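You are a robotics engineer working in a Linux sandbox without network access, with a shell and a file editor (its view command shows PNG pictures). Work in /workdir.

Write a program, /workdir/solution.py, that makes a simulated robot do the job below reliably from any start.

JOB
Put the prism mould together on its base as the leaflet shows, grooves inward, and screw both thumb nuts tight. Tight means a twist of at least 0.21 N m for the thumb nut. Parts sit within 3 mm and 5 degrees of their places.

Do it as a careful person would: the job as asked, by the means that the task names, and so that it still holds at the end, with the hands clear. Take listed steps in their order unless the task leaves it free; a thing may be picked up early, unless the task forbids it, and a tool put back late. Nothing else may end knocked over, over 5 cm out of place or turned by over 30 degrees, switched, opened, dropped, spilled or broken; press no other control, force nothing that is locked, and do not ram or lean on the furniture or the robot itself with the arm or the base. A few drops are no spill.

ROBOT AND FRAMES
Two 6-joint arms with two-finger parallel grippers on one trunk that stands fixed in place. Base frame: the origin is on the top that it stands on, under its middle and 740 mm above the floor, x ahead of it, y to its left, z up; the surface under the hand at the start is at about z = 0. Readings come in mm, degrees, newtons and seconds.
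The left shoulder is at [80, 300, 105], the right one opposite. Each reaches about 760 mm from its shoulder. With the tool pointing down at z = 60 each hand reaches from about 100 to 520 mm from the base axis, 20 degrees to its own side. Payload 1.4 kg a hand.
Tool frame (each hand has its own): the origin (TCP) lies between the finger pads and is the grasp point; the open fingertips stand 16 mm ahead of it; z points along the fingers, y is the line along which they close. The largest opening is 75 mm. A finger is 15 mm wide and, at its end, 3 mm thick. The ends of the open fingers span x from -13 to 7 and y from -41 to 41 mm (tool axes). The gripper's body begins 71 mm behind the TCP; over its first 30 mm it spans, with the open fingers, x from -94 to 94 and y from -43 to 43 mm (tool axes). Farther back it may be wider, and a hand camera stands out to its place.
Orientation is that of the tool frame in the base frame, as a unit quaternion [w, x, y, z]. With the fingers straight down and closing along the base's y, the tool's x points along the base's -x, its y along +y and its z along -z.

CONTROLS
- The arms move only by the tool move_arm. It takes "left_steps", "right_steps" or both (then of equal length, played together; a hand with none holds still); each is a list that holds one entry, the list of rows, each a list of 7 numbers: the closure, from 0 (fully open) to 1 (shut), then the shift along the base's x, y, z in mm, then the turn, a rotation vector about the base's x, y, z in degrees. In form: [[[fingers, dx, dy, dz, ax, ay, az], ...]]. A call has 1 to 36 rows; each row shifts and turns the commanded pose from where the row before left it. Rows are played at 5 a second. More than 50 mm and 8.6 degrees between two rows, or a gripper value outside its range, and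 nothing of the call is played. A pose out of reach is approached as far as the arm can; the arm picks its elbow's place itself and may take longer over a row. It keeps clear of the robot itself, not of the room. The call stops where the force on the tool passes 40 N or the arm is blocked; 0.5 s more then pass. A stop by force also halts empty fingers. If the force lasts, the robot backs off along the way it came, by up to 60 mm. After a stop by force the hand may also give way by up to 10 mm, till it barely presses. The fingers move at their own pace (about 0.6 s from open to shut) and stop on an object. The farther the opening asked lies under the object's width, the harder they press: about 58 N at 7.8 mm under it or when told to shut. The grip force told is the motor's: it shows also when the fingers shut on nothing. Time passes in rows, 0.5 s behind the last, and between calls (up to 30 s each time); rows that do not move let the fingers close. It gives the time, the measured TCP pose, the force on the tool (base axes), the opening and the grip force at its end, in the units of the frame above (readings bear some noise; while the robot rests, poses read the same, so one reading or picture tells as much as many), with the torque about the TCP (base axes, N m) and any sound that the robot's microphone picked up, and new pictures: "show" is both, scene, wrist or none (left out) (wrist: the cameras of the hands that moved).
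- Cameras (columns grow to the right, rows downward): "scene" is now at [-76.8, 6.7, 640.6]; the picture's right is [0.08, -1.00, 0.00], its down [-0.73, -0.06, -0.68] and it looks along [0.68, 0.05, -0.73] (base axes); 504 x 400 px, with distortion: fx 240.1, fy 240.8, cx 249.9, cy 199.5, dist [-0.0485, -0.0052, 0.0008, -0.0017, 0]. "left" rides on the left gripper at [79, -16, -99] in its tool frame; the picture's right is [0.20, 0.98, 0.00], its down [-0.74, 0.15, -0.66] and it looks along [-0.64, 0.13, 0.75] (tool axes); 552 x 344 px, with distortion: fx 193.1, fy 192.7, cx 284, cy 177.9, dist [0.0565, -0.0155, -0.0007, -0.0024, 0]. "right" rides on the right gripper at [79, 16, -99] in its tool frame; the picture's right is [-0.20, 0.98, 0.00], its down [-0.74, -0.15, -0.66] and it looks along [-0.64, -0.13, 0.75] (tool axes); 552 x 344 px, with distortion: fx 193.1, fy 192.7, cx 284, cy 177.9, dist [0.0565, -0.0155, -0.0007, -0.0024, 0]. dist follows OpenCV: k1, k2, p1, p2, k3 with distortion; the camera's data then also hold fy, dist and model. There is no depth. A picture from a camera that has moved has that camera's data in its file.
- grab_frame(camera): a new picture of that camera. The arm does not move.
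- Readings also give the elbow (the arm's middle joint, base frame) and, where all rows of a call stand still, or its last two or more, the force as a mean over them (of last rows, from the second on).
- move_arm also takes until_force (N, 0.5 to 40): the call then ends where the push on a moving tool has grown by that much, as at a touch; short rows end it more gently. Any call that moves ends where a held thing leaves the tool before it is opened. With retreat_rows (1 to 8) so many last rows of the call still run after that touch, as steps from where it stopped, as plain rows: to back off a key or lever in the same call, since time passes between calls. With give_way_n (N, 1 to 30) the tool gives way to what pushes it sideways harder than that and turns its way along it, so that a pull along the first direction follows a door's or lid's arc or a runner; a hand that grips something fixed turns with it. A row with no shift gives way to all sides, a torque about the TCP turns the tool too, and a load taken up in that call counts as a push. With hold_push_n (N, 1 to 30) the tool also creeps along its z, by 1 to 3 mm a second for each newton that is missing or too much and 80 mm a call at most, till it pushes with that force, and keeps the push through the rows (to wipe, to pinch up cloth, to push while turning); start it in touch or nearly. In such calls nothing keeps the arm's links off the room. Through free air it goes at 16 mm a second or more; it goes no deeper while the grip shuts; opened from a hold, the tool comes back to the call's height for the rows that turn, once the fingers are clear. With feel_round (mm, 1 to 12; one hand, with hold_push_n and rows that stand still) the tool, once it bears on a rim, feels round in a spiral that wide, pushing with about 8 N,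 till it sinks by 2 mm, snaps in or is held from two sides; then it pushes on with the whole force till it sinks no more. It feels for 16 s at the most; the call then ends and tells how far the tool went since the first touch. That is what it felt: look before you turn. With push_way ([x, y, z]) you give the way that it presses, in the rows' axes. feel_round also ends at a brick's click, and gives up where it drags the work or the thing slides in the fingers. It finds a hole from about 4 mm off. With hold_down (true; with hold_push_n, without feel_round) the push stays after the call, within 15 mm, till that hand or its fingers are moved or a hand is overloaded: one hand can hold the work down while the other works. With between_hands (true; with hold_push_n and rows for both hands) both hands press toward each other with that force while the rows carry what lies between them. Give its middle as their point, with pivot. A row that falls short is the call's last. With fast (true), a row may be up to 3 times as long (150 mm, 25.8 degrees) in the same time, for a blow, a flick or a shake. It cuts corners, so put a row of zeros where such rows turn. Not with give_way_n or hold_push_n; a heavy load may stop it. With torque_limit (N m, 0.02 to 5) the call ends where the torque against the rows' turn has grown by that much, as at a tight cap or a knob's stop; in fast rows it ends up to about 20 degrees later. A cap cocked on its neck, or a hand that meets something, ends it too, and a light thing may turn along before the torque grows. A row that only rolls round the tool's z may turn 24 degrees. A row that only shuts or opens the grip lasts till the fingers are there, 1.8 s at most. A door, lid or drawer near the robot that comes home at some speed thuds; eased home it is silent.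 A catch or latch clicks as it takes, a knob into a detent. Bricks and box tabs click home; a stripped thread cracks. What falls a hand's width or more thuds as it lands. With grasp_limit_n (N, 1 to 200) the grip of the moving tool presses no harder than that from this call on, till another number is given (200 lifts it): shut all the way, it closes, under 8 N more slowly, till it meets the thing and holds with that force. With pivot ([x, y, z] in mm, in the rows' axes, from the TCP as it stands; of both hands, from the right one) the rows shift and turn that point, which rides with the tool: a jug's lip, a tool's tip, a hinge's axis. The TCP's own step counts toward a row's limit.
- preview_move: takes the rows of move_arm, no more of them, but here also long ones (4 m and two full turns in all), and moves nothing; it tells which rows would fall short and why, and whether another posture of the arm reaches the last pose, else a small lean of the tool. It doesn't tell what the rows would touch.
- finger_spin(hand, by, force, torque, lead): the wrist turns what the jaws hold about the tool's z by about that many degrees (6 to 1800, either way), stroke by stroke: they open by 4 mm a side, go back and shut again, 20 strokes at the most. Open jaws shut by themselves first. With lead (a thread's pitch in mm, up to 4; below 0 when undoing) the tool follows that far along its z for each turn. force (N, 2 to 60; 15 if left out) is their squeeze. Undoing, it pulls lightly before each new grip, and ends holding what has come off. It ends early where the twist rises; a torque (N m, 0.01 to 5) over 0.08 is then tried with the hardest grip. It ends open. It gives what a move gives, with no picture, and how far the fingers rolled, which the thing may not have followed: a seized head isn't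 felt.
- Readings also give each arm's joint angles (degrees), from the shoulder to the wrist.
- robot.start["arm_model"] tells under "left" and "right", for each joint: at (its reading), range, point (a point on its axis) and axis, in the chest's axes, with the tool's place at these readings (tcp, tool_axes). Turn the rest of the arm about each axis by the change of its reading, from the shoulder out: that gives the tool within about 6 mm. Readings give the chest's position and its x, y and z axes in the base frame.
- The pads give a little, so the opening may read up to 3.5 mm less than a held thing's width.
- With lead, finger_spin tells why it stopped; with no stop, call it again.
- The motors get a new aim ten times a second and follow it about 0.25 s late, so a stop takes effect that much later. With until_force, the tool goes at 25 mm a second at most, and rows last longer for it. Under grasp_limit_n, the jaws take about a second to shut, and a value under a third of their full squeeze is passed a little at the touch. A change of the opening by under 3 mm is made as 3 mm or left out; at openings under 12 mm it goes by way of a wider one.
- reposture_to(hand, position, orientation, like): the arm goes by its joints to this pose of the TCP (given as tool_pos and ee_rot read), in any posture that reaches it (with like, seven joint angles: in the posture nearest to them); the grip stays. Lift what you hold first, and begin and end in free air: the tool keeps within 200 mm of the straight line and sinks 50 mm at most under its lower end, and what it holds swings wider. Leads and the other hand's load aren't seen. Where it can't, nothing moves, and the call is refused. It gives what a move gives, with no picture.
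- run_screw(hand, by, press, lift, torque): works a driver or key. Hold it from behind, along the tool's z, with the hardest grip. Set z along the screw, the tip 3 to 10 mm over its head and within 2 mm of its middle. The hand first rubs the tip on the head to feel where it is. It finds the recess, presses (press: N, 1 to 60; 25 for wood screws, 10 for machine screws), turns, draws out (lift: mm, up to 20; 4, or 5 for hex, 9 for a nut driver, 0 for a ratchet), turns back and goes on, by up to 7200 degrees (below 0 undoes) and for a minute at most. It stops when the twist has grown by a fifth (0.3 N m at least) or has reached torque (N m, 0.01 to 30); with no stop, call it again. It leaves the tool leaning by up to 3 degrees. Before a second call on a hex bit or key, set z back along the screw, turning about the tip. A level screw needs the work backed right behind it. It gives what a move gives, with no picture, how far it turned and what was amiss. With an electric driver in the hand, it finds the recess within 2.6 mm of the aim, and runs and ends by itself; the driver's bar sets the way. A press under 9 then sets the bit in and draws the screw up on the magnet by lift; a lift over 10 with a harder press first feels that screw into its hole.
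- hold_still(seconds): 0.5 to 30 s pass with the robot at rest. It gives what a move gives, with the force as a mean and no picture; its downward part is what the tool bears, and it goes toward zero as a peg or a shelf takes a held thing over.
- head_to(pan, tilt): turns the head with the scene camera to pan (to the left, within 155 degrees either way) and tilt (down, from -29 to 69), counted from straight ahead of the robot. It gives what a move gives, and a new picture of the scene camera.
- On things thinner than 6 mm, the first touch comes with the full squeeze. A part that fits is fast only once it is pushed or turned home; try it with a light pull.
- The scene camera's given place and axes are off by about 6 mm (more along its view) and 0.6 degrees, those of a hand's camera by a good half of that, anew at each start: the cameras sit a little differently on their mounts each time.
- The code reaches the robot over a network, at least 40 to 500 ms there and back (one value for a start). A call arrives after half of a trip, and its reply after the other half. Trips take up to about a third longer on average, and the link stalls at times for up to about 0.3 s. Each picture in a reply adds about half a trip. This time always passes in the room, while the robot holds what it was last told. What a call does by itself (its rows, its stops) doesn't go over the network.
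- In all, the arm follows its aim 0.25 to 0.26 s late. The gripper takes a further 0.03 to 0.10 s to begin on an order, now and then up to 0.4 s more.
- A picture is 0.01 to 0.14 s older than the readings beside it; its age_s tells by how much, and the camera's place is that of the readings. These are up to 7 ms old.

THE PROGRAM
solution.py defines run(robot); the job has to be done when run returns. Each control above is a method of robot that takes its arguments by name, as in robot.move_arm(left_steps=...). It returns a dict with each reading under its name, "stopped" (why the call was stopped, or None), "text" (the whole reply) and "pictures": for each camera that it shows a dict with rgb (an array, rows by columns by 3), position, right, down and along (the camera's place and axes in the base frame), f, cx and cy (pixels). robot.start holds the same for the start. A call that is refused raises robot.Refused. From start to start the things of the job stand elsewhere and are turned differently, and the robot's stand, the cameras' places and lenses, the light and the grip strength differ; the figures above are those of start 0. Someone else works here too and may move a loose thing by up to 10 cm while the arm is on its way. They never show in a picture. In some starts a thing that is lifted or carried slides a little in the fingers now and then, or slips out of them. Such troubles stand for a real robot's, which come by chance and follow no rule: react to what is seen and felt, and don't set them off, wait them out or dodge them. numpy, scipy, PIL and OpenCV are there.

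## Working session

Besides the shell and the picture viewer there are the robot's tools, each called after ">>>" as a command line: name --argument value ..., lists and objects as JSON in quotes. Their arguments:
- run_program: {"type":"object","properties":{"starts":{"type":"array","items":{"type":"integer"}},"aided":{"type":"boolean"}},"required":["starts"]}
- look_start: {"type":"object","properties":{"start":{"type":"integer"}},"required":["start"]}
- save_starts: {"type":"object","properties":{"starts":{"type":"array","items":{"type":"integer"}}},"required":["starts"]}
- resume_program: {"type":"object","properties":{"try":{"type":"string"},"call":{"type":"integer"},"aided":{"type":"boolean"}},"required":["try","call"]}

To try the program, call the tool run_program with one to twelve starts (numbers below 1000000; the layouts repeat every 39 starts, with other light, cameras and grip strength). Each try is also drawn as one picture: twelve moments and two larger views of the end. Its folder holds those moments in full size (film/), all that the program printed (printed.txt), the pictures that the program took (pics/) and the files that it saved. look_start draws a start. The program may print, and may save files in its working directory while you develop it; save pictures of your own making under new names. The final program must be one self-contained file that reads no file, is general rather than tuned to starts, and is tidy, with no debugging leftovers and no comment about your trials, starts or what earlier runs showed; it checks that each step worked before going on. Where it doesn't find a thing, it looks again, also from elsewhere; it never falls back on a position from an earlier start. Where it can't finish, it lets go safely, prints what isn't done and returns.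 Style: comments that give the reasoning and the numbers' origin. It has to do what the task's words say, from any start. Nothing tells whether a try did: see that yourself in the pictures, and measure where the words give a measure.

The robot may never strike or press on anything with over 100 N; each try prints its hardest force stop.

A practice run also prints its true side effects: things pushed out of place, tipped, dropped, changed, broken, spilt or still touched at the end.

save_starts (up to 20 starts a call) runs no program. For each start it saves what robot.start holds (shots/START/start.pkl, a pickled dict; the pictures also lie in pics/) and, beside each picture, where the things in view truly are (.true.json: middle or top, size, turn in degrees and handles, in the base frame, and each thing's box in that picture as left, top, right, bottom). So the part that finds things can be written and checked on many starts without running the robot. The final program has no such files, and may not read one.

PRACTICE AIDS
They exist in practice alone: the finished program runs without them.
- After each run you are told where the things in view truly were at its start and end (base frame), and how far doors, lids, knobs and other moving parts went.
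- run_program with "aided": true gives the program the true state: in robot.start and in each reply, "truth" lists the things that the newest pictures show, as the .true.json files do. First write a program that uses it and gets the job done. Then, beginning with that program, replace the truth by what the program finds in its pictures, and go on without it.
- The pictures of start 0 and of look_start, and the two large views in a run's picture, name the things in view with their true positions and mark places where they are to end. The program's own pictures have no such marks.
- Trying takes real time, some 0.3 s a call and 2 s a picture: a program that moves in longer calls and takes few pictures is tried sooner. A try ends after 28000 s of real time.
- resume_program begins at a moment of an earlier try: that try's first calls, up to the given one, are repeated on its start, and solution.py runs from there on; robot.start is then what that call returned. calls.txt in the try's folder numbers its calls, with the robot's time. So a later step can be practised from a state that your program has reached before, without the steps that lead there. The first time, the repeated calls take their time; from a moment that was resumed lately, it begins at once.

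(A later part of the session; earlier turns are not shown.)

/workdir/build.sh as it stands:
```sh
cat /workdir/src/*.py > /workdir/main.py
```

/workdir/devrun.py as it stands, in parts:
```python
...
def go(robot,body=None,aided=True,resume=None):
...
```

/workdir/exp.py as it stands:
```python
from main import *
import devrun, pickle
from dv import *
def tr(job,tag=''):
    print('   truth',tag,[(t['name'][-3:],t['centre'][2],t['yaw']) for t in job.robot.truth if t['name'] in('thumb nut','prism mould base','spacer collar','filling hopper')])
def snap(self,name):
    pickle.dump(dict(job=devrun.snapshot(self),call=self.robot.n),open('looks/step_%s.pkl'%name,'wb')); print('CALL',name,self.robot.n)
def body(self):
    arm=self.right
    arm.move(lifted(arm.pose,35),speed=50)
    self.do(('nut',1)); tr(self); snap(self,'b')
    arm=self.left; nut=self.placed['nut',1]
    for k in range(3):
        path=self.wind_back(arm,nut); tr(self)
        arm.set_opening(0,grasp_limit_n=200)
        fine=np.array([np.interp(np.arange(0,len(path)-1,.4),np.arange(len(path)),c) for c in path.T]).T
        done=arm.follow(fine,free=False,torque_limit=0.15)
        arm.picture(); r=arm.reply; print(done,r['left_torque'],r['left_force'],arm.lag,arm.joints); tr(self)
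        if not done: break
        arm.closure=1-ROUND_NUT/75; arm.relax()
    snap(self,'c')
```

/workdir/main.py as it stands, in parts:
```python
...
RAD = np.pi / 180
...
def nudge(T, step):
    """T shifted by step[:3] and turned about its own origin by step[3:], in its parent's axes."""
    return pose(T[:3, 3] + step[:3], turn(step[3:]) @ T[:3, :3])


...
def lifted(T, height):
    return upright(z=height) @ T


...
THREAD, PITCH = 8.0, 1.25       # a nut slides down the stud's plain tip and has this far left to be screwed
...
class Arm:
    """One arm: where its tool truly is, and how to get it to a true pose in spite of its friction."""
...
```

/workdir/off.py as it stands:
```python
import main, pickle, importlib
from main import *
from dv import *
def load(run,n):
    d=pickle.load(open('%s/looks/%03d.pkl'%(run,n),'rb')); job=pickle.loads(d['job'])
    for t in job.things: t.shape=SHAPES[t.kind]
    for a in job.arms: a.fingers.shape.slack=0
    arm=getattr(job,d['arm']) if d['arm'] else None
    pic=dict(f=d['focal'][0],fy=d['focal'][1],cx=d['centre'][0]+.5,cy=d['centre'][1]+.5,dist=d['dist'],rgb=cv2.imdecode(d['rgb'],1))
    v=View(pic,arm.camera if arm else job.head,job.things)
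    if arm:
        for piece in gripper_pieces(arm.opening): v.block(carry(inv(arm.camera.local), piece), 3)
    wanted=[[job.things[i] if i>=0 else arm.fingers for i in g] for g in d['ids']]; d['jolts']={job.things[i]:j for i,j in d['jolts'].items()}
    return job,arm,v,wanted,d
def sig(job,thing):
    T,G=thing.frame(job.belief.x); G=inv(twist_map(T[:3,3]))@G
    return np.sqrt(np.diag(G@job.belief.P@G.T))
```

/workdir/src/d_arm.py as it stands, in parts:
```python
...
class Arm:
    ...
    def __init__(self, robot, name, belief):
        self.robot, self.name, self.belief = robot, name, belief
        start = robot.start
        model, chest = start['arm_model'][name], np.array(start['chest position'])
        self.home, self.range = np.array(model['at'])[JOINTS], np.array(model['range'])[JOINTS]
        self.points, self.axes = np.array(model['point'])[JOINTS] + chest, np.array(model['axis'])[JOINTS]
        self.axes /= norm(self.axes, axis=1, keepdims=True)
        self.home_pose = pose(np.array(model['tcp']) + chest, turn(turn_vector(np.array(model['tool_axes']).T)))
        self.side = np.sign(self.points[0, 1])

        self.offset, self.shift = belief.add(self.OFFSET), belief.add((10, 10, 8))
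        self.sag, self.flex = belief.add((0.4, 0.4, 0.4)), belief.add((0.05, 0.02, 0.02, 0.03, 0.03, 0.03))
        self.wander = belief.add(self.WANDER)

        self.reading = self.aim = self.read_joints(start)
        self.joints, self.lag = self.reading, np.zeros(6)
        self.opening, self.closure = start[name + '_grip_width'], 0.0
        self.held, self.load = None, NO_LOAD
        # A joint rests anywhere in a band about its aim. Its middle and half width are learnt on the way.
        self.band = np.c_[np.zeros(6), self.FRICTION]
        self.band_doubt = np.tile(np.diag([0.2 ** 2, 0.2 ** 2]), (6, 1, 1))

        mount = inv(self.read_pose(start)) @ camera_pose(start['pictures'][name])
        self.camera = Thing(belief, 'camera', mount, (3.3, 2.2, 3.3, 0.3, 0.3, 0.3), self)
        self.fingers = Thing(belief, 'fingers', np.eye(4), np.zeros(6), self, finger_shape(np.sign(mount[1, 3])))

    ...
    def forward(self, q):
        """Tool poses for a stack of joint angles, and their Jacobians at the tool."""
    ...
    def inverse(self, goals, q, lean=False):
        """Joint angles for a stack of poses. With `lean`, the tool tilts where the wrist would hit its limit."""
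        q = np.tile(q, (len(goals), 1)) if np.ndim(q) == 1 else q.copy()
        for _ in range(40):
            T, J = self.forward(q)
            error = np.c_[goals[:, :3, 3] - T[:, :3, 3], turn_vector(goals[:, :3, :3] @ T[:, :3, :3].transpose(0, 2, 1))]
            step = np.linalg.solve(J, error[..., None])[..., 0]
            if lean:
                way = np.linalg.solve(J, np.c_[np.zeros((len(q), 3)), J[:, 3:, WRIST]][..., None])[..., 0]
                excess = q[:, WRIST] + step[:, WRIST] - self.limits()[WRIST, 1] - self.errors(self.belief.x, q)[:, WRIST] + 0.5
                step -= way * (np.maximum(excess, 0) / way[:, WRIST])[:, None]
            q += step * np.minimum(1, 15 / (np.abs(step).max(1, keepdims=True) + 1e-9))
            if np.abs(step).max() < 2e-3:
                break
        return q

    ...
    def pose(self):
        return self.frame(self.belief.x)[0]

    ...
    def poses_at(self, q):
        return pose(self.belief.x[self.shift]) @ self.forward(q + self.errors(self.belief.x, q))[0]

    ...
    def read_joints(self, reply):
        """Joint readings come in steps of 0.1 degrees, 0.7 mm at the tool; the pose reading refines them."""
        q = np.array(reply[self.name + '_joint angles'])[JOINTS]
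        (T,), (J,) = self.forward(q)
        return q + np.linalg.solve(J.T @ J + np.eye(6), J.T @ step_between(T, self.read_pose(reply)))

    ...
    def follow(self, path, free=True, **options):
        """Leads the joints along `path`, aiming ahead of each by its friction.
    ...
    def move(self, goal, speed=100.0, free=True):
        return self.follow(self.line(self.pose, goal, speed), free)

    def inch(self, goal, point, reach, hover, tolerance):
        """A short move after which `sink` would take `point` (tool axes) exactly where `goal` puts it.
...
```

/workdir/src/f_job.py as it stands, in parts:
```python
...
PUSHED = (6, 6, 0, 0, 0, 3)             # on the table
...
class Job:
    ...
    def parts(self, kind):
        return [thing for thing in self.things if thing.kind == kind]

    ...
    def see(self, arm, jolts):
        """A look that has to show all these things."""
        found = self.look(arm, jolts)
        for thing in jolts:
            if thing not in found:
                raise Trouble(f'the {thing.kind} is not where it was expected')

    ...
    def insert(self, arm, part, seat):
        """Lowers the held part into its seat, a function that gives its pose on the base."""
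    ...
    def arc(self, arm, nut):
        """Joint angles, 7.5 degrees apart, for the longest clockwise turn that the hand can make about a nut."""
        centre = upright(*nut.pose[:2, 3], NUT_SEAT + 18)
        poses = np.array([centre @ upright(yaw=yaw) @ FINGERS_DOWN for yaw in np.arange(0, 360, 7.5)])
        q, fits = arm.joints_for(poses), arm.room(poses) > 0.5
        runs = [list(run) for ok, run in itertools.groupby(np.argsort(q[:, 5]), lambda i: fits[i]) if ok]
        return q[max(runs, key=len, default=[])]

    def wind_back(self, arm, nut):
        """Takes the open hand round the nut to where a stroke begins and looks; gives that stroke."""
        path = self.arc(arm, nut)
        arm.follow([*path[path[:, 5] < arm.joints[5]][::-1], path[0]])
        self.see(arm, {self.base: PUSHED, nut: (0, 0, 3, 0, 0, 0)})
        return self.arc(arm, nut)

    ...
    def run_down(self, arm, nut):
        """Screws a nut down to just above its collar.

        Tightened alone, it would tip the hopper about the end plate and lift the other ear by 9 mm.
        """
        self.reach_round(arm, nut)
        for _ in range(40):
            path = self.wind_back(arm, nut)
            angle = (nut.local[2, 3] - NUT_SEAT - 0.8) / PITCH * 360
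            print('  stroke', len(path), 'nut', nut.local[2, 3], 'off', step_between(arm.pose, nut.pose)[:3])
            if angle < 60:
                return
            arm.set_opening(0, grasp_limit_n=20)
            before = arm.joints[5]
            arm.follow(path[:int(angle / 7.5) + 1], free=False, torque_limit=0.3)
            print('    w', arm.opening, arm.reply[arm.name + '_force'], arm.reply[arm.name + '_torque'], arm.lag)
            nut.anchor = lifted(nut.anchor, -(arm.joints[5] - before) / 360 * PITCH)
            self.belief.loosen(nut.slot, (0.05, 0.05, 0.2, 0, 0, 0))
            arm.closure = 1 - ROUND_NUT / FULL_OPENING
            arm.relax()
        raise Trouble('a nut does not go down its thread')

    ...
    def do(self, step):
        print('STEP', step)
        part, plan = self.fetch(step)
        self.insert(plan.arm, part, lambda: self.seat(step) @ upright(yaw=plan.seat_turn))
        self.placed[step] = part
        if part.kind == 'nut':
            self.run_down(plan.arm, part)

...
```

```bash
cd /workdir; cat > t12.py <<'E'
from off import *
import sys
np.set_printoptions(precision=2,suppress=True,linewidth=220,formatter={'float':lambda v:'%5.2f'%v})
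run=sys.argv[1]; n0=int(sys.argv[2]); first=int(sys.argv[3])
log=pickle.load(open(run+'/log.pkl','rb'))
job,arm,v,wanted,d=load(run,n0)
aim=arm.aim; T=arm.forward(aim)[0][0]
for i in range(d['call']-first,min(len(log),d['call']-first+int(sys.argv[4]))):
    k,kw,r=log[i]
    if k=='reposture_to':
        w,*xyz=kw['orientation']; T=pose(kw['position'],Rotation.from_quat([*xyz,w]).as_matrix()); rows=[]
    elif arm.name+'_steps' not in kw: continue
    else: rows=kw[arm.name+'_steps'][0]
    for row in rows: T=nudge(T,np.array(row[1:]))
    q=arm.read_joints(r); a=arm.inverse(T[None],q)[0]
    J=arm.forward(q)[1][0]
    tau=J[:3].T@np.array(r[arm.name+'_force'])/RAD/1000+J[3:].T@np.array(r[arm.name+'_torque'])
    nut=[(t['centre'][2],t['yaw']) for t in r.get('truth') or [] if t['name']=='thumb nut' and t['centre'][1]*arm.side>0] if kw.get('show') else ''
    print(i+1+first,k[:4],'%2d'%len(rows),'q6 %6.1f'%q[5],'w %4.1f'%r[arm.name+'_grip_width'],'lag',q-a,'excess',q-a-tau*Arm.COMPLIANCE,nut,(r['stopped'] or '')[:20])
E
grep -n "^    \[" runs/013_start0/printed.txt | sed -n 12,17p | cut -c1-60; python t12.py runs/013_start0 13 372 62
```

```text
33:    [11 c414 t922 l] [-0.2 -0.1  0.1  0.   0.  -0.1] | b1
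37:    [12 c418 t929 l] [-0.  -0.   0.1  0.  -0.  -0. ] | b1
40:    [13 c423 t937 l] [-0.2  0.   0.4  0.  -0.   0. ] | b1
42:    [14 c425 t945 l] [-0.7  0.1  0.2  0.   0.1 -0. ] | b2
43:    [15 c428 t950 l] [ 0.   0.2 -0.2  0.   0.   0. ] | b2
46:    [16 c433 t971 l] [-0.2  0.1  0.  -0.1  0.1 -0. ] | b2
424 move 24 q6 -109.2 w 43.7 lag [-0.52 -0.37  0.37 -0.06 -0.03 -0.64] excess [-0.33 -0.44  0.37  0.10 -1.10 -0.61]  
425 move  1 q6 -109.2 w 43.7 lag [-0.54 -0.35  0.35 -0.03  0.03 -0.65] excess [-0.46 -0.53  0.00 -2.06 -0.00 -1.21] [(98.0, 62.0)] 
426 move  8 q6 -109.1 w 43.7 lag [-0.64  0.31  0.18 -0.04 -0.09 -0.60] excess [-0.64  0.35  0.35  1.25 -0.49 -0.36]  
427 move  3 q6 -109.1 w 43.7 lag [-0.69  0.21  0.07 -0.05 -0.10 -0.57] excess [-0.87  0.19  0.27  1.83  0.80 -0.29]  
428 move  1 q6 -109.0 w 43.7 lag [-0.66  0.21  0.08 -0.04 -0.09 -0.55] excess [-0.55  0.24  0.36  2.40 -1.12 -0.17] [(98.0, 62.0)] 
429 move  2 q6 -109.2 w 25.5 lag [-0.88  0.25  0.11 -0.07 -0.16 -0.71] excess [-1.05  0.33  0.27  1.42  0.69 -0.44]  
430 move 34 q6  105.5 w 25.5 lag [-0.90  1.57 -1.19  1.08 -0.26 -3.02] excess [-0.93  1.67 -0.66  5.45 -0.10 -2.01]  
431 move  1 q6  105.9 w 43.7 lag [-0.44  0.00  0.48 -0.45  0.03  0.05] excess [-0.57 -0.13  0.04 -3.60  0.27  0.44]  
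432 move 35 q6 -109.0 w 43.7 lag [-0.43 -0.08  0.37 -0.44  0.06 -0.61] excess [-0.26  0.15  0.53 -0.41 -1.10 -0.66]  
433 move  1 q6 -109.0 w 43.7 lag [-0.43 -0.08  0.37 -0.44  0.06 -0.61] excess [-0.44 -0.06  0.30 -1.44  0.17 -0.82] [(98.0, 65.0)] 
434 move  2 q6 -109.0 w 25.5 lag [-0.51 -0.09  0.33 -0.24  0.15 -0.60] excess [-0.62 -0.11  0.44  0.99  0.65 -0.40]  
435 move 34 q6   35.1 w  0.0 lag [ 1.08 12.45 -13.87 -1.47  2.80 -73.54] excess [ 1.34 12.59 -13.76 -1.38  1.60 -73.20]  stopped in row 24 (l
436 repo  0 q6   35.2 w  0.0 lag [-0.75 -0.00  0.33 -0.40  0.06 -0.58] excess [-0.69 -0.14  0.32  0.45 -0.18 -0.48]  
437 move  1 q6   35.2 w 44.2 lag [-0.20  0.02  0.31 -0.33  0.07 -0.52] excess [-0.12 -0.04  0.26 -0.36 -0.58 -0.25]  
438 move 25 q6 -107.9 w 44.2 lag [ 0.11  0.13  0.05 -0.13  0.12  0.47] excess [ 0.18  0.20  0.21  1.01 -0.25  0.16]  
439 move  1 q6 -108.0 w 44.2 lag [ 0.07  0.12  0.06 -0.12  0.09  0.40] excess [-0.22 -0.02  0.03  0.77  2.02  0.42] [(98.0, 53.0)] 
440 move  2 q6 -108.0 w 26.0 lag [ 0.09  0.15  0.04  0.13  0.14  0.35] excess [ 0.14  0.27  0.15  0.60 -0.35  0.44]  
441 move 35 q6  107.2 w 25.5 lag [-0.95  0.64 -0.74  0.75  1.81 -1.07] excess [-0.10  1.14 -0.02  4.03 -1.95 -1.50]  
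442 move  1 q6  107.5 w 44.5 lag [ 0.06  0.04  0.20 -0.35 -0.11  0.17] excess [ 0.16  0.04  0.13 -0.79 -0.40 -0.06]  
443 move 36 q6 -108.3 w 44.5 lag [ 0.23  0.15  0.08 -0.11  0.04  0.50] excess [ 0.35  0.07  0.28  2.46 -0.60  0.93]  
444 move  1 q6 -108.3 w 44.5 lag [ 0.23  0.15  0.08 -0.11  0.04  0.50] excess [ 0.10  0.15  0.20  1.06  0.71  0.56] [(98.0, -67.0)] 
445 move  2 q6 -108.3 w 25.5 lag [ 0.14  0.15  0.06  0.17  0.05  0.50] excess [ 0.13  0.08  0.05  0.33  0.27  0.49]  
446 move 35 q6  106.7 w 25.5 lag [-0.82  0.64 -0.72  0.65  1.18 -1.31] excess [-0.10  1.24  0.19  4.81 -1.39 -2.07]  
447 move  1 q6  107.0 w 44.5 lag [-0.15  0.12  0.14 -0.15  0.12  0.72] excess [-0.16  0.10  0.23  1.12  0.04  0.56]  
448 move 35 q6 -108.8 w 44.5 lag [ 0.04  0.00  0.22 -0.18  0.01  0.39] excess [-0.11 -0.17 -0.03 -1.23  1.19  0.22]  
449 move  1 q6 -108.8 w 44.5 lag [ 0.03  0.01  0.21 -0.19  0.02  0.39] excess [ 0.02 -0.09  0.16  0.23  0.21  0.25] [(98.0, 159.0)] 
450 move  2 q6 -108.7 w 25.5 lag [ 0.20 -0.05  0.26  0.06  0.11  0.52] excess [ 0.39 -0.03  0.10 -1.59 -1.19  0.11]  
451 move 35 q6  106.8 w 25.5 lag [-0.85  0.80 -0.97  1.09  1.39 -1.19] excess [-0.17  1.37 -0.18  4.46 -0.99 -1.65]  
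452 move  1 q6  107.2 w 44.5 lag [-0.03  0.02  0.37 -0.51 -0.07  0.90] excess [-0.06  0.04  0.40 -0.22  0.25  0.76]  
453 move 35 q6 -109.1 w 44.5 lag [ 0.07  0.07  0.18 -0.27  0.03  0.20] excess [-0.01  0.16  0.34  0.81  0.34  0.45]  
454 move  1 q6 -109.1 w 44.5 lag [ 0.08  0.07  0.18 -0.27  0.06  0.21] excess [-0.15  0.18  0.38  1.02  1.08  0.64] [(98.0, 24.0)] 
455 move  2 q6 -109.0 w 26.5 lag [ 0.16  0.03  0.18  0.18  0.23  0.34] excess [ 0.34  0.26  0.48  1.43 -1.38  0.46]  
456 move 34 q6  107.2 w 25.5 lag [-0.98  0.56 -0.52  0.43  1.67 -0.84] excess [-0.33  0.91  0.04  3.05 -0.65 -1.57]  
457 move  1 q6  107.5 w 44.5 lag [-0.10  0.09  0.20 -0.23 -0.20  0.74] excess [-0.04  0.17  0.32  0.56 -0.20  0.23]  
458 move 36 q6 -108.8 w 44.5 lag [ 0.12 -0.10  0.46 -0.29  0.05  0.43] excess [ 0.16 -0.27  0.19 -1.49 -0.03  0.21]  
459 move  1 q6 -108.8 w 44.5 lag [ 0.12 -0.10  0.46 -0.29  0.05  0.43] excess [ 0.14 -0.28  0.14 -2.15  0.27  0.07] [(98.0, -114.0)] 
460 move  2 q6 -108.7 w 25.5 lag [ 0.19 -0.11  0.48 -0.24  0.12  0.52] excess [ 0.20 -0.31  0.11 -2.14  0.25  0.12]  
461 move 35 q6  106.7 w 25.5 lag [-1.08  0.73 -0.57  0.64  1.86 -1.26] excess [-0.42  1.02 -0.10  3.19 -1.21 -1.62]  
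462 move  1 q6  106.9 w 44.5 lag [-0.08 -0.07  0.43 -0.29 -0.15  0.75] excess [ 0.08 -0.21  0.28 -0.67 -1.34  0.54]  
463 move 35 q6 -108.8 w 44.5 lag [ 0.18 -0.01  0.36 -0.19  0.08  0.51] excess [ 0.04 -0.04  0.39  0.31  0.73  0.60]  
464 move  1 q6 -108.8 w 44.5 lag [ 0.18 -0.01  0.36 -0.19  0.08  0.51] excess [ 0.04  0.05  0.59  1.67  1.21  0.65] [(98.0, 114.0)] 
465 move  2 q6 -108.8 w 26.0 lag [ 0.21 -0.06  0.37  0.08  0.17  0.53] excess [ 0.15 -0.09  0.38  0.32  0.72  0.58]  
466 move 35 q6  106.8 w 25.5 lag [-1.03  0.56 -0.45  0.64  1.48 -1.05] excess [-0.32  1.05  0.36  5.04 -1.55 -1.83]  
467 move  1 q6  106.9 w 44.5 lag [-0.16 -0.08  0.43 -0.23 -0.08  0.71] excess [ 0.06  0.08  0.76  1.54 -0.56  0.11]  
468 move 35 q6 -109.0 w 44.5 lag [-0.06 -0.10  0.35 -0.21 -0.02  0.38] excess [-0.19 -0.29  0.24  0.27  0.97  0.31]  
469 move  1 q6 -108.9 w 44.5 lag [-0.00 -0.08  0.33 -0.19  0.03  0.45] excess [-0.04 -0.00  0.33 -0.88 -0.11  0.19] [(98.0, -20.0)] 
470 move  2 q6 -108.9 w 25.5 lag [ 0.14 -0.11  0.32  0.21  0.18  0.46] excess [ 0.31  0.11  0.56  0.75 -0.56  0.37]  
471 move 34 q6  107.0 w 25.5 lag [-1.06  0.58 -0.63  0.89  1.67 -0.99] excess [-0.30  0.83 -0.10  4.13 -2.34 -1.52]  
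472 move  1 q6  107.2 w 44.5 lag [-0.15 -0.10  0.48 -0.41 -0.28  0.75] excess [-0.27 -0.25  0.39 -0.22  0.32  0.41]  
473 move 35 q6 -109.1 w 44.5 lag [ 0.05 -0.41  0.77 -0.38  0.01  0.26] excess [ 0.07 -0.63  0.52 -1.11 -0.03  0.27]  
474 move  1 q6 -109.0 w 44.5 lag [ 0.02 -0.40  0.76 -0.39  0.01  0.30] excess [ 0.05 -0.47  0.61 -1.43 -0.11  0.19] [(98.0, -156.0)] 
475 move  2 q6 -109.0 w 25.7 lag [ 0.15 -0.33  0.72 -0.18  0.11  0.30] excess [ 0.14 -0.21  0.61 -1.86 -0.20 -0.00]  
476 move 34 q6  106.8 w 25.5 lag [-1.10  0.50 -0.29  0.69  1.66 -1.27] excess [-0.32  0.88  0.49  5.26 -1.57 -2.27]  
477 move  1 q6  106.9 w 44.5 lag [-0.19 -0.38  0.76 -0.59 -0.33  0.59] excess [-0.01 -0.37  0.78 -0.35 -1.12  0.16]  
478 move 35 q6 -109.0 w 44.5 lag [-0.06 -0.25  0.69 -0.29 -0.05  0.25] excess [ 0.06 -0.23  0.71  0.12 -0.48 -0.19]  
479 move  1 q6 -109.0 w 44.5 lag [-0.04 -0.23  0.67 -0.26 -0.01  0.25] excess [ 0.04 -0.33  0.64  0.44 -0.72  0.53] [(98.0, 70.0)] 
480 move  2 q6 -108.8 w 25.5 lag [ 0.19 -0.19  0.64  0.07  0.12  0.36] excess [ 0.22 -0.08  0.52 -1.87  0.10 -0.25]  
481 move 35 q6  107.0 w 25.5 lag [-1.06  0.35  0.00  0.48  1.55 -1.05] excess [-0.26  0.69  0.70  4.92 -1.75 -1.78]  
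482 move  1 q6  107.3 w 44.5 lag [-0.11 -0.27  0.72 -0.59 -0.35  0.69] excess [-0.12 -0.44  0.66  0.37 -0.56  0.39]  
483 move 35 q6 -109.0 w 44.5 lag [-0.05 -0.47  0.88 -0.41  0.01  0.21] excess [ 0.04 -0.74  0.53 -1.80  0.13 -0.26]  
484 move  1 q6 -109.0 w 44.5 lag [-0.06 -0.45  0.85 -0.38  0.01  0.21] excess [ 0.06 -0.52  0.72 -1.09 -0.44 -0.03] [(98.0, -65.0)] 
485 move  2 q6 -108.9 w 25.5 lag [-0.01 -0.45  0.83 -0.10  0.07  0.30] excess [ 0.02 -0.49  0.50 -3.15 -0.12 -0.13]  
```

```bash
cd /workdir; python - <<'E'
p='src/f_job.py'; s=open(p).read()
s=s.replace("np.argsort(q[:, 5]), lambda","np.argsort(arm.clockwise * q[:, 5]), lambda")
s=s.replace("""        arm.follow([*path[path[:, 5] < arm.joints[5]][::-1], path[0]])
        self.see(arm, {self.base: PUSHED, nut: (0, 0, 3, 0, 0, 0)})
        return self.arc(arm, nut)""","""        arm.follow([*path[arm.clockwise * (path[:, 5] - arm.joints[5]) < 0][::-1], path[0]])
        self.see(arm, {self.base: PUSHED, nut: (0, 0, 3, 0, 0, 0)})
        path = self.arc(arm, nut)
        for _ in range(3):
            if not arm.inch(arm.poses_at(path[:1])[0], np.zeros(3), 0, hover=0, tolerance=1.5):
                break
        return path""")
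s=s.replace("-(arm.joints[5] - before) / 360 * PITCH","-abs(arm.joints[5] - before) / 360 * PITCH")
s=s.replace("for _ in range(40):\n            path = self.wind","for _ in range(20):\n            path = self.wind")
open(p,'w').write(s)
p='src/d_arm.py'; s=open(p).read()
s=s.replace("        self.side = np.sign(self.points[0, 1])\n","        self.side = np.sign(self.points[0, 1])\n        self.clockwise = np.sign(self.axes[5] @ self.home_pose[:3, 2])      # the sense of the last joint\n")
open(p,'w').write(s)
p='exp.py'; s=open(p).read()
s=s.replace("""    arm=self.right
    arm.move(lifted(arm.pose,35),speed=50)
    self.do(('nut',1)); tr(self); snap(self,'b')
""","""    for arm in self.arms: arm.clockwise = np.sign(arm.axes[5] @ arm.home_pose[:3, 2]); print(arm.clockwise)
    self.placed['nut',1]=[n for n in self.parts('nut') if n not in self.placed.values()][0]
    self.run_down(self.left,self.placed['nut',1]); tr(self); snap(self,'b')
""")
open(p,'w').write(s)
E
sh build.sh
cat > solution.py <<'E'
import sys; sys.path.insert(0,'/workdir')
import devrun, exp
def run(robot): devrun.go(robot,exp.body,resume='/workdir/runs/013_start0/looks/013.pkl')
E
```

```text
(no output)
```

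>>> resume_program --try "013_start0" --call 423 --aided true

```text
start 0: the program ran to its end; ended at 1405 s after 108 calls; force stops 0; side effects: none; picture: runs/014_start0/film.png
truly, at the start (base frame, mm): prism mould base middle [336.0, 44.0, 51.0], turned -91.0 degrees; mould wall middle [290.0, 326.0, 24.0], turned -90.0 degrees; mould wall middle [340.0, 334.0, 24.0], turned -90.0 degrees; mould wall middle [390.0, 326.0, 24.0], turned -90.0 degrees; mould wall middle [440.0, 334.0, 24.0], turned -90.0 degrees; grooved end plate middle [240.0, 330.0, 24.0], turned 0.0 degrees; grooved end plate middle [238.0, -280.0, 24.0], turned 0.0 degrees; filling hopper middle [398.0, -280.0, 18.0], turned -90.0 degrees; spacer collar middle [283.0, -180.0, 16.0], turned -90.0 degrees; spacer collar middle [283.0, -245.0, 16.0], turned -90.0 degrees; thumb nut middle [283.0, -315.0, 12.0], turned -90.0 degrees; thumb nut middle [283.0, -380.0, 12.0], turned -90.0 degrees; wall tray middle [345.0, 330.0, 6.0], turned -90.0 degrees; hopper tray middle [345.0, -280.0, 6.0], turned -90.0 degrees; prism mould leaflet middle [606.0, 36.0, 133.0], turned -90.0 degrees
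truly, at the end (base frame, mm): prism mould base middle [336.0, 44.0, 51.0], turned -91.0 degrees; mould wall middle [361.0, 43.0, 30.0], turned 89.0 degrees; mould wall middle [311.0, 45.0, 30.0], turned 89.0 degrees; mould wall middle [411.0, 43.0, 30.0], turned 89.0 degrees; mould wall middle [261.0, 47.0, 30.0], turned 89.0 degrees; grooved end plate middle [338.0, 130.0, 30.0], turned 89.0 degrees; grooved end plate middle [334.0, -42.0, 30.0], turned -91.0 degrees; filling hopper middle [336.0, 45.0, 64.0], turned -91.0 degrees; spacer collar middle [334.0, -74.0, 70.0], turned 174.0 degrees; spacer collar middle [339.0, 162.0, 70.0], turned 39.0 degrees; thumb nut middle [334.0, -74.0, 91.0], turned -8.0 degrees; thumb nut middle [225.0, 166.0, 15.0], turned 74.0 degrees; wall tray middle [345.0, 330.0, 6.0], turned -90.0 degrees; hopper tray middle [345.0, -280.0, 6.0], turned -90.0 degrees; prism mould leaflet middle [606.0, 36.0, 133.0], turned -90.0 degrees; chest of test sheets this monday drawer middle [375.0, -766.0, 24.0], slid to 0.0 (shut 0.0, open 260.0)
truly, parts that move: chest of test sheets this monday drawer slides from 0 (shut) to 260 (open) mm: 0 at the start, 0 to 0 on the way, 0 at the end; chest of test sheets this tuesday drawer slides from 0 (shut) to 260 (open) mm: 0 at the start, 0 to 0 on the way, 0 at the end
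.4  0.3 -0.1  0.1 -0.   0.1] | b101:0.83 p123:0.84 w17:0.87 w49:0.70 w55:0.52 w37:0.62 h360:0.88 c34:0.89 n60:0.30
  stroke 32 nut 84.72438742938597 off [ -0.45  -0.7  -15.12]
    w 7.5 [0.1, -1.8, 0.5] [-0.14, -0.21, 0.14] [ 0.14  1.34 -1.2   0.84  0.84  1.67]
    [15 c503 t1276 l] [ 0.2 -0.1  0.1  0.  -0.   0. ] | b101:0.81 p123:0.85 w18:0.87 w49:0.73 w55:0.47 w38:0.60 h362:0.88 c33:0.87 n60:0.32
  stroke 32 nut 84.9107880127827 off [ -0.53  -0.38 -15.89]
    w 7.3 [0.5, -0.7, 1.1] [-0.17, -0.26, 0.1] [ 0.14  1.2  -1.31  0.82  0.56  1.91]
    [16 c508 t1301 l] [ 0.2  0.2  0.3  0.1 -0.   0.1] | b100:0.82 p121:0.86 w18:0.83 w49:0.66 w55:0.52 w36:0.63 h362:0.88 c34:0.89 n60:0.30
  stroke 32 nut 84.5850300197047 off [ -0.29  -0.21 -15.16]
    w 7.5 [-0.4, -1.0, 1.2] [-0.16, -0.25, 0.11] [ 0.2   1.26 -1.22  0.84  0.85  1.81]
    [17 c513 t1324 l] [0.2 0.1 0.1 0.  0.  0.1] | b101:0.83 p123:0.86 w18:0.83 w49:0.69 w56:0.53 w37:0.61 h365:0.88 c34:0.87 n60:0.33
  stroke 32 nut 84.50250805794528 off [ -0.41   0.43 -16.31]
    w 7.3 [0.3, -0.7, 0.6] [-0.2, -0.2, 0.12] [ 0.26  1.14 -1.17  0.69  0.6   1.77]
    [18 c518 t1346 l] [ 0.2  0.1  0.1  0.1 -0.   0.1] | b100:0.82 p124:0.85 w18:0.84 w49:0.70 w56:0.54 w37:0.59 h363:0.88 c34:0.86 n58:0.34
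  stroke 32 nut 84.58472312050344 off [ -1.25   0.28 -15.57]
    w 7.5 [0.3, -1.0, 0.6] [-0.2, -0.24, 0.1] [ 0.29  1.58 -1.49  0.73  0.16  1.94]
    [19 c523 t1369 l] [ 0.6  0.3 -0.2  0.1 -0.   0.1] | b100:0.82 p121:0.86 w18:0.83 w49:0.72 w55:0.50 w35:0.57 h362:0.88 c34:0.89 n61:0.31
  stroke 32 nut 84.52770591109562 off [  0.49   0.25 -15.72]
    w 7.5 [1.2, -1.4, 1.2] [-0.12, -0.25, 0.1] [ 0.15  1.55 -1.51  0.85  0.92  1.89]
    [20 c528 t1391 l] [ 0.2  0.1  0.2  0.1 -0.1  0.1] | b100:0.82 p123:0.86 w18:0.82 w49:0.70 w56:0.52 w36:0.64 h363:0.88 c34:0.87 n61:0.29
  stroke 32 nut 84.29446081599896 off [ -0.39   0.42 -15.05]
    w 7.3 [0.8, -0.4, 1.5] [-0.14, -0.24, 0.12] [ 0.06  1.43 -1.14  0.35  0.86  1.74]
Traceback (most recent call last):
  File "/workdir/devrun.py", line 59, in go
    JOB[0]=job; (body or Job.assemble)(job)
                ~~~~~~~~~~~~~~~~~~~~~~^^^^^
  File "/workdir/exp.py", line 11, in body
    self.run_down(self.left,self.placed['nut',1]); tr(self); snap(self,'b')
    ~~~~~~~~~~~~~^^^^^^^^^^^^^^^^^^^^^^^^^^^^^^^^
  File "/workdir/main.py", line 1184, in run_down
    raise Trouble('a nut does not go down its thread')
main.Trouble: a nut does not go down its thread
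real s 893.9570288658142 cpu 33.9450504
```

```bash
cd /workdir; cut -c1-200 runs/014_start0/printed.txt | grep -v "^    \[\|inch" | head -50
```

```text
-1.0
1.0
  stroke 32 nut 89.99892648007092 off [ 0.25  0.51 -9.88]
    w 7.3 [1.0, -0.7, 1.4] [-0.14, -0.29, 0.1] [ 0.32  1.2  -0.7   0.5   0.92  2.19]
  stroke 32 nut 88.42352070586226 off [-0.08 -0.05 -9.82]
    w 7.5 [1.1, -1.8, -0.1] [-0.16, -0.25, 0.11] [ 0.29  1.44 -0.7   0.22  0.3   1.84]
  stroke 32 nut 87.07748860323206 off [ -0.22  -0.72 -13.58]
    w 7.3 [0.1, -0.6, 0.9] [-0.29, -0.36, 0.22] [ 0.3   1.16 -0.77  0.22  0.16  2.63]
  stroke 32 nut 86.41286336955908 off [ -0.84  -0.85 -14.25]
    w 7.3 [1.3, -1.7, 1.0] [-0.16, -0.25, 0.08] [ 0.26  1.   -0.61  0.08  0.15  2.09]
  stroke 32 nut 85.8532312476702 off [ -1.1   -0.62 -14.99]
    w 7.3 [0.4, -1.2, 2.1] [-0.13, -0.22, 0.13] [ 0.24  1.18 -0.81  0.29  0.1   1.9 ]
  stroke 32 nut 85.74220293484218 off [ -0.22  -0.96 -14.97]
    w 7.3 [1.3, -0.7, 0.6] [-0.13, -0.13, 0.09] [ 0.21  1.04 -0.72  0.25  0.25  1.75]
  stroke 32 nut 85.56315547318822 off [  0.08  -0.64 -14.99]
    w 7.3 [0.7, -1.0, 1.2] [-0.11, -0.22, 0.12] [ 0.12  0.94 -0.68  0.37  0.09  1.64]
  stroke 32 nut 85.59667703428667 off [ -0.77  -0.26 -14.85]
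    w 7.5 [1.2, -0.8, 1.0] [-0.16, -0.22, 0.12] [ 0.16  1.16 -0.83  0.48  0.2   1.84]
  stroke 32 nut 85.4879173942083 off [ -0.9   -0.21 -14.85]
    w 7.3 [1.9, -0.3, 1.6] [-0.07, -0.07, 0.09] [ 0.13  1.02 -0.74  0.28  1.03  1.91]
  stroke 32 nut 85.51577237850974 off [ -0.37  -0.81 -14.84]
    w 7.3 [1.1, -0.5, 0.9] [-0.12, -0.23, 0.13] [ 0.13  1.22 -1.07  0.73  0.92  1.99]
  stroke 32 nut 85.35560176293244 off [ -1.01   0.22 -15.38]
    w 7.3 [1.5, -0.6, 0.8] [-0.15, -0.24, 0.1] [ 0.09  1.37 -1.2   0.73  0.08  1.73]
  stroke 32 nut 84.87742822971528 off [ -0.65  -0.44 -15.71]
    w 7.3 [0.7, -1.5, 1.8] [-0.09, -0.24, 0.11] [ 0.21  1.14 -1.08  0.62  0.47  2.  ]
  stroke 32 nut 84.87798716681085 off [ -0.85  -0.36 -15.73]
    w 7.3 [1.8, -0.3, 1.4] [-0.09, -0.18, 0.09] [ 0.11  1.23 -1.26  0.81  0.92  1.77]
  stroke 32 nut 84.72438742938597 off [ -0.45  -0.7  -15.12]
    w 7.5 [0.1, -1.8, 0.5] [-0.14, -0.21, 0.14] [ 0.14  1.34 -1.2   0.84  0.84  1.67]
  stroke 32 nut 84.9107880127827 off [ -0.53  -0.38 -15.89]
    w 7.3 [0.5, -0.7, 1.1] [-0.17, -0.26, 0.1] [ 0.14  1.2  -1.31  0.82  0.56  1.91]
  stroke 32 nut 84.5850300197047 off [ -0.29  -0.21 -15.16]
    w 7.5 [-0.4, -1.0, 1.2] [-0.16, -0.25, 0.11] [ 0.2   1.26 -1.22  0.84  0.85  1.81]
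  stroke 32 nut 84.50250805794528 off [ -0.41   0.43 -16.31]
    w 7.3 [0.3, -0.7, 0.6] [-0.2, -0.2, 0.12] [ 0.26  1.14 -1.17  0.69  0.6   1.77]
  stroke 32 nut 84.58472312050344 off [ -1.25   0.28 -15.57]
    w 7.5 [0.3, -1.0, 0.6] [-0.2, -0.24, 0.1] [ 0.29  1.58 -1.49  0.73  0.16  1.94]
  stroke 32 nut 84.52770591109562 off [  0.49   0.25 -15.72]
    w 7.5 [1.2, -1.4, 1.2] [-0.12, -0.25, 0.1] [ 0.15  1.55 -1.51  0.85  0.92  1.89]
  stroke 32 nut 84.29446081599896 off [ -0.39   0.42 -15.05]
    w 7.3 [0.8, -0.4, 1.5] [-0.14, -0.24, 0.12] [ 0.06  1.43 -1.14  0.35  0.86  1.74]
Traceback (most recent call last):
  File "/workdir/devrun.py", line 59, in go
    JOB[0]=job; (body or Job.assemble)(job)
                ~~~~~~~~~~~~~~~~~~~~~~^^^^^
  File "/workdir/exp.py", line 11, in body
    self.run_down(self.left,self.placed['nut',1]); tr(self); snap(self,'b')
    ~~~~~~~~~~~~~^^^^^^^^^^^^^^^^^^^^^^^^^^^^^^^^
  File "/workdir/main.py", line 1184, in run_down
```

```bash
cd /workdir; head -12 runs/014_start0/printed.txt | cut -c1-200; sed -n 418,432p runs/014_start0/calls.txt;  python - <<'E'
import cv2,numpy as np
a=[cv2.imread('runs/013_start0/looks/013.jpg'),cv2.imread('runs/014_start0/looks/000.jpg'),cv2.imread('runs/014_start0/looks/001.jpg'),cv2.imread('runs/014_start0/looks/002.jpg')]
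cv2.imwrite('v/a.png',cv2.resize(np.vstack([np.hstack(a[:2]),np.hstack(a[2:])]),None,fx=.75,fy=.75))
E
```

```text
-1.0
1.0
    [0 c425 t944 l] [-0.2  0.2  0.5  0.2 -0.2 -0. ] | b97:0.85 p120:0.85 w17:0.84 w45:0.71 w50:0.67 w55:0.72 h340:0.89 c26:0.89 n58:0.33
    [1 c428 t949 l] [-0.1  0.1 -0.1  0.1 -0.1 -0. ] | b93:0.83 p125:0.84 w18:0.82 w47:0.68 w56:0.49 w66:0.68 h365:0.88 c40:0.88 n59:0.11
  stroke 32 nut 89.99892648007092 off [ 0.25  0.51 -9.88]
    w 7.3 [1.0, -0.7, 1.4] [-0.14, -0.29, 0.1] [ 0.32  1.2  -0.7   0.5   0.92  2.19]
    [2 c434 t974 l] [ 0.3  0.5  0.5  0.2 -0.2  0. ] | b92:0.83 p124:0.83 w17:0.82 w47:0.77 w56:0.49 w64:0.67 h360:0.88 c35:0.88 n58:0.18
  stroke 32 nut 88.42352070586226 off [-0.08 -0.05 -9.82]
    w 7.5 [1.1, -1.8, -0.1] [-0.16, -0.25, 0.11] [ 0.29  1.44 -0.7   0.22  0.3   1.84]
    [3 c441 t999 l] [ 0.4  0.3  0.4  0.1 -0.2  0. ] | b93:0.85 p124:0.83 w18:0.86 w49:0.75 w55:0.52 w57:0.71 h363:0.88 c34:0.85 n60:0.29
  stroke 32 nut 87.07748860323206 off [ -0.22  -0.72 -13.58]
    w 7.3 [0.1, -0.6, 0.9] [-0.29, -0.36, 0.22] [ 0.3   1.16 -0.77  0.22  0.16  2.63]
418 929.7 s move_arm
419 932.5 s move_arm
420 933.2 s move_arm
421 934.4 s move_arm
422 936.4 s move_arm
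423 937.1 s move_arm
424 943.0 s move_arm
425 943.8 s move_arm
426 947.3 s move_arm
427 948.6 s move_arm
428 949.4 s move_arm
429 952.6 s move_arm
430 956.9 s move_arm
431 964.4 s move_arm
432 965.2 s move_arm
```

View /workdir/v/a.png

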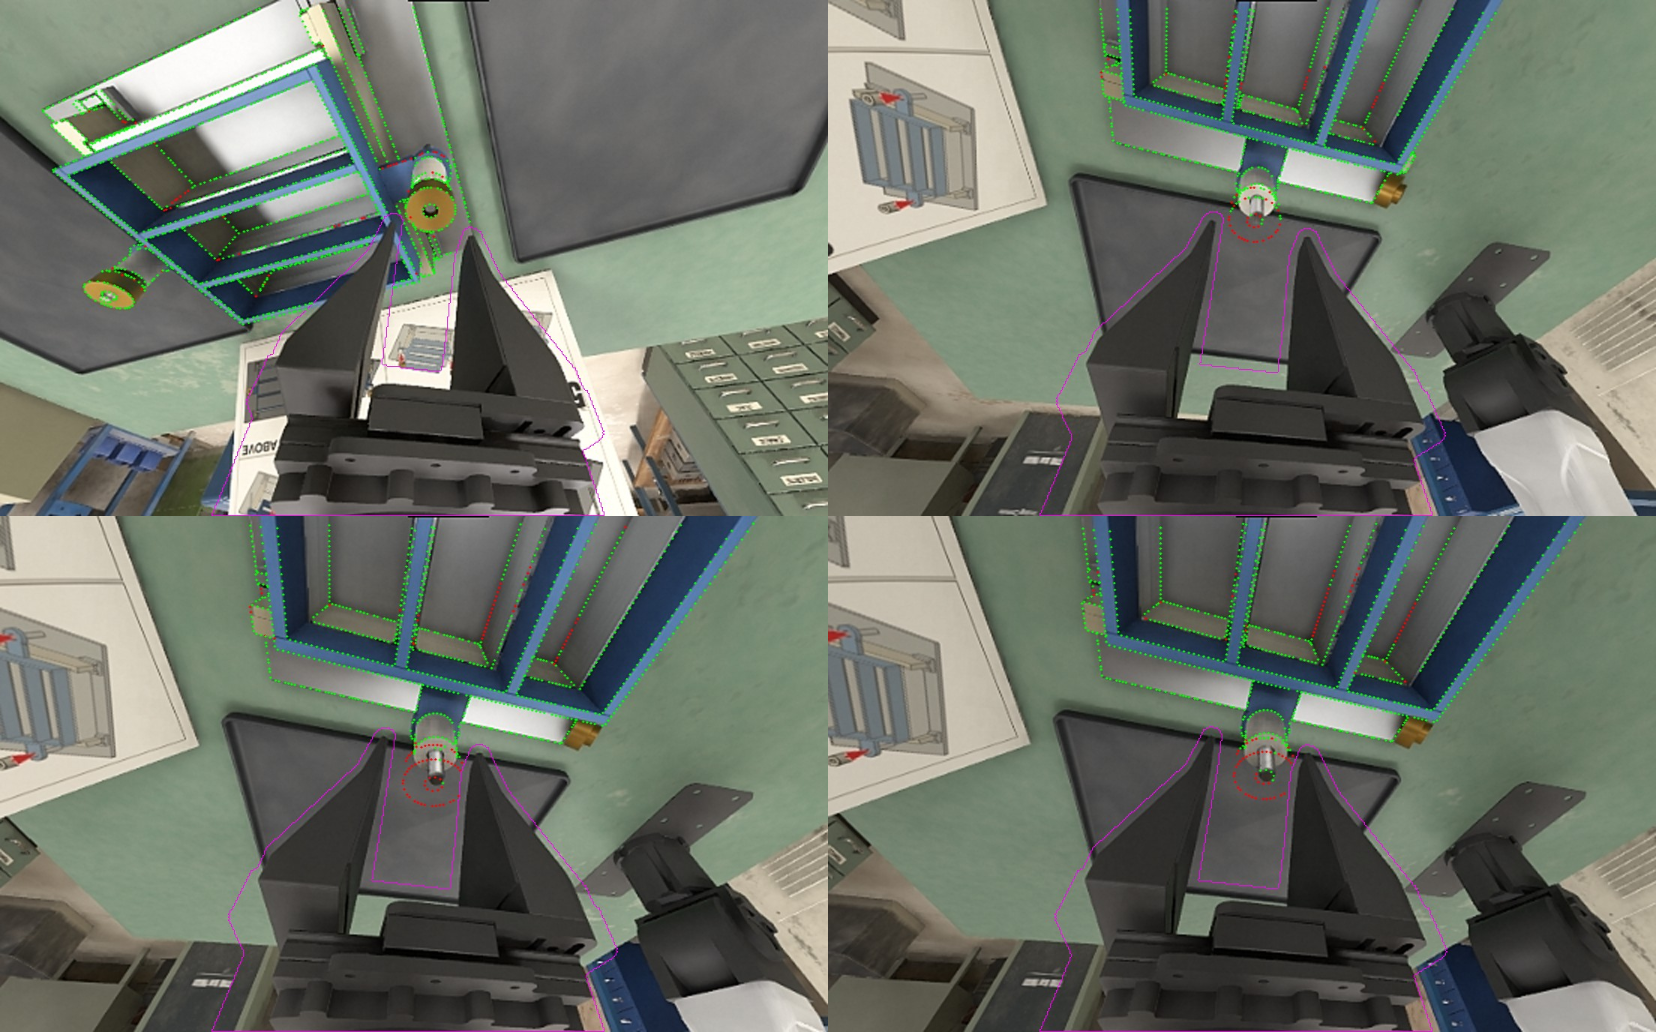

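```bash
cd /workdir; ls runs/014_start0/ runs/014_start0/pics | head -40; ls runs/014_start0/film; python - <<'E'
import pickle,numpy as np
for run,first,rng in (('013',372,range(420,426)),('014',423,range(424,427))):
    log=pickle.load(open('runs/%s_start0/log.pkl'%run,'rb'))
    for c in rng:
        k,kw,r=log[c-1-first]
        print(run,c,r['t'],r['left_tool_pos'],r['left_grip_width'],r['left_force'],[t['centre'] for t in r.get('truth') or [] if t['name']=='thumb nut'], r['text'].split('\n')[-1][:80])
        if run=='014' and c==424: print(np.cumsum(np.array(kw['left_steps'][0])[:,1:],0).round(0)[::2], kw['left_steps'][0][0][0])
E
```

```text
runs/014_start0/:
calls.txt
film
film.png
log.pkl
looks
pics
printed.txt
solution.py

runs/014_start0/pics:
482_left.json
482_left.png
484_left.json
484_left.png
487_left.json
487_left.png
493_left.json
493_left.png
501_left.json
501_left.png
506_left.json
506_left.png
512_left.json
512_left.png
517_left.json
517_left.png
525_left.json
525_left.png
530_left.json
530_left.png
535_left.json
535_left.png
541_left.json
541_left.png
546_left.json
546_left.png
551_left.json
551_left.png
557_left.json
00_838s.png
01_884s.png
02_932s.png
03_982s.png
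04_1036s.png
05_1092s.png
06_1092s.png
07_1153s.png
08_1214s.png
09_1281s.png
10_1351s.png
11_1405s.png
013 420 933.1 [336.6, 154.0, 108.6] 26.8 [-1.2, 0.4, -1.5] [[334.0, -74.0, 91.0], [339.0, 162.0, 98.0]] head pan, tilt: [4.6, 47.2]
013 421 934.2 [336.8, 153.9, 108.7] 35.9 [-0.3, 0.8, -0.3] [[334.0, -74.0, 91.0], [339.0, 162.0, 98.0]] head pan, tilt: [4.6, 47.2]
013 422 936.2 [338.7, 153.1, 145.2] 35.9 [0.2, -0.2, 0.5] [[334.0, -74.0, 91.0], [339.0, 162.0, 98.0]] head pan, tilt: [4.6, 47.2]
013 423 937.0 [338.7, 153.1, 145.2] 35.9 [0.9, 0.2, -0.1] [[334.0, -74.0, 91.0], [339.0, 162.0, 98.0]] head pan, tilt: [4.6, 47.2]
013 424 944.2 [333.6, 152.8, 139.7] 43.7 [0.8, 0.6, -0.1] [[334.0, -74.0, 91.0], [339.0, 162.0, 98.0]] head pan, tilt: [4.6, 47.2]
013 425 945.0 [333.7, 153.0, 139.7] 43.7 [-0.8, 0.7, -1.0] [[334.0, -74.0, 91.0], [339.0, 162.0, 98.0]] head pan, tilt: [4.6, 47.2]
014 424 943.0 [336.1, 155.0, 143.9] 43.7 [-1.3, 0.3, -1.4] [[334.0, -74.0, 91.0], [225.0, 166.0, 15.0]] head pan, tilt: [4.6, 47.2]
[[  2.  -1.   0.   0.   0.   0.]
 [ -5.  -1.   4.  -2.   0.  10.]
 [-12.  -2.   5.  -2.   1.  24.]
 [-15.  -4.   6.  -3.   2.  33.]
 [-17.  -6.   7.  -3.   3.  44.]
 [-18.  -7.   8.  -4.   4.  55.]
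 [-17.  -9.   9.  -4.   5.  68.]
 [-15.  -9.   9.  -5.   6.  79.]
 [-12.  -8.  10.  -5.   7.  90.]
 [ -9.  -6.  10.  -6.   8.  99.]
 [ -4.  -2.  10.  -7.   9. 113.]
 [ -1.   3.  10.  -7.  10. 122.]
 [ -1.   3.   1.  -7.  10. 122.]] 0.41333333333333333
014 425 943.8 [336.1, 154.8, 143.9] 43.7 [-0.4, -0.2, -0.4] [[334.0, -74.0, 91.0], [225.0, 166.0, 15.0]] head pan, tilt: [4.6, 47.2]
014 426 947.3 [339.8, 154.0, 106.1] 43.7 [0.2, -0.6, 0.7] [[334.0, -74.0, 91.0], [225.0, 166.0, 15.0]] head pan, tilt: [4.6, 47.2]
```

```bash
cd /workdir; ls runs/013_start0/film; python - <<'E'
import cv2,numpy as np
a=[cv2.imread('runs/014_start0/film/'+n) for n in ('00_838s.png','01_884s.png','02_932s.png','03_982s.png')]
print(a[0].shape)
h,w=a[0].shape[:2]
a=[cv2.resize(i[int(h*.4):int(h*.85),int(w*.25):int(w*.8)],(800,520),interpolation=cv2.INTER_CUBIC) for i in a]
cv2.imwrite('v/a.png',np.vstack([np.hstack(a[:2]),np.hstack(a[2:])]))
E
```

```text
00_647s.png
01_720s.png
02_762s.png
03_847s.png
04_944s.png
05_1054s.png
06_1116s.png
07_1244s.png
08_1384s.png
09_1542s.png
10_1625s.png
11_1770s.png
(400, 640, 3)
```

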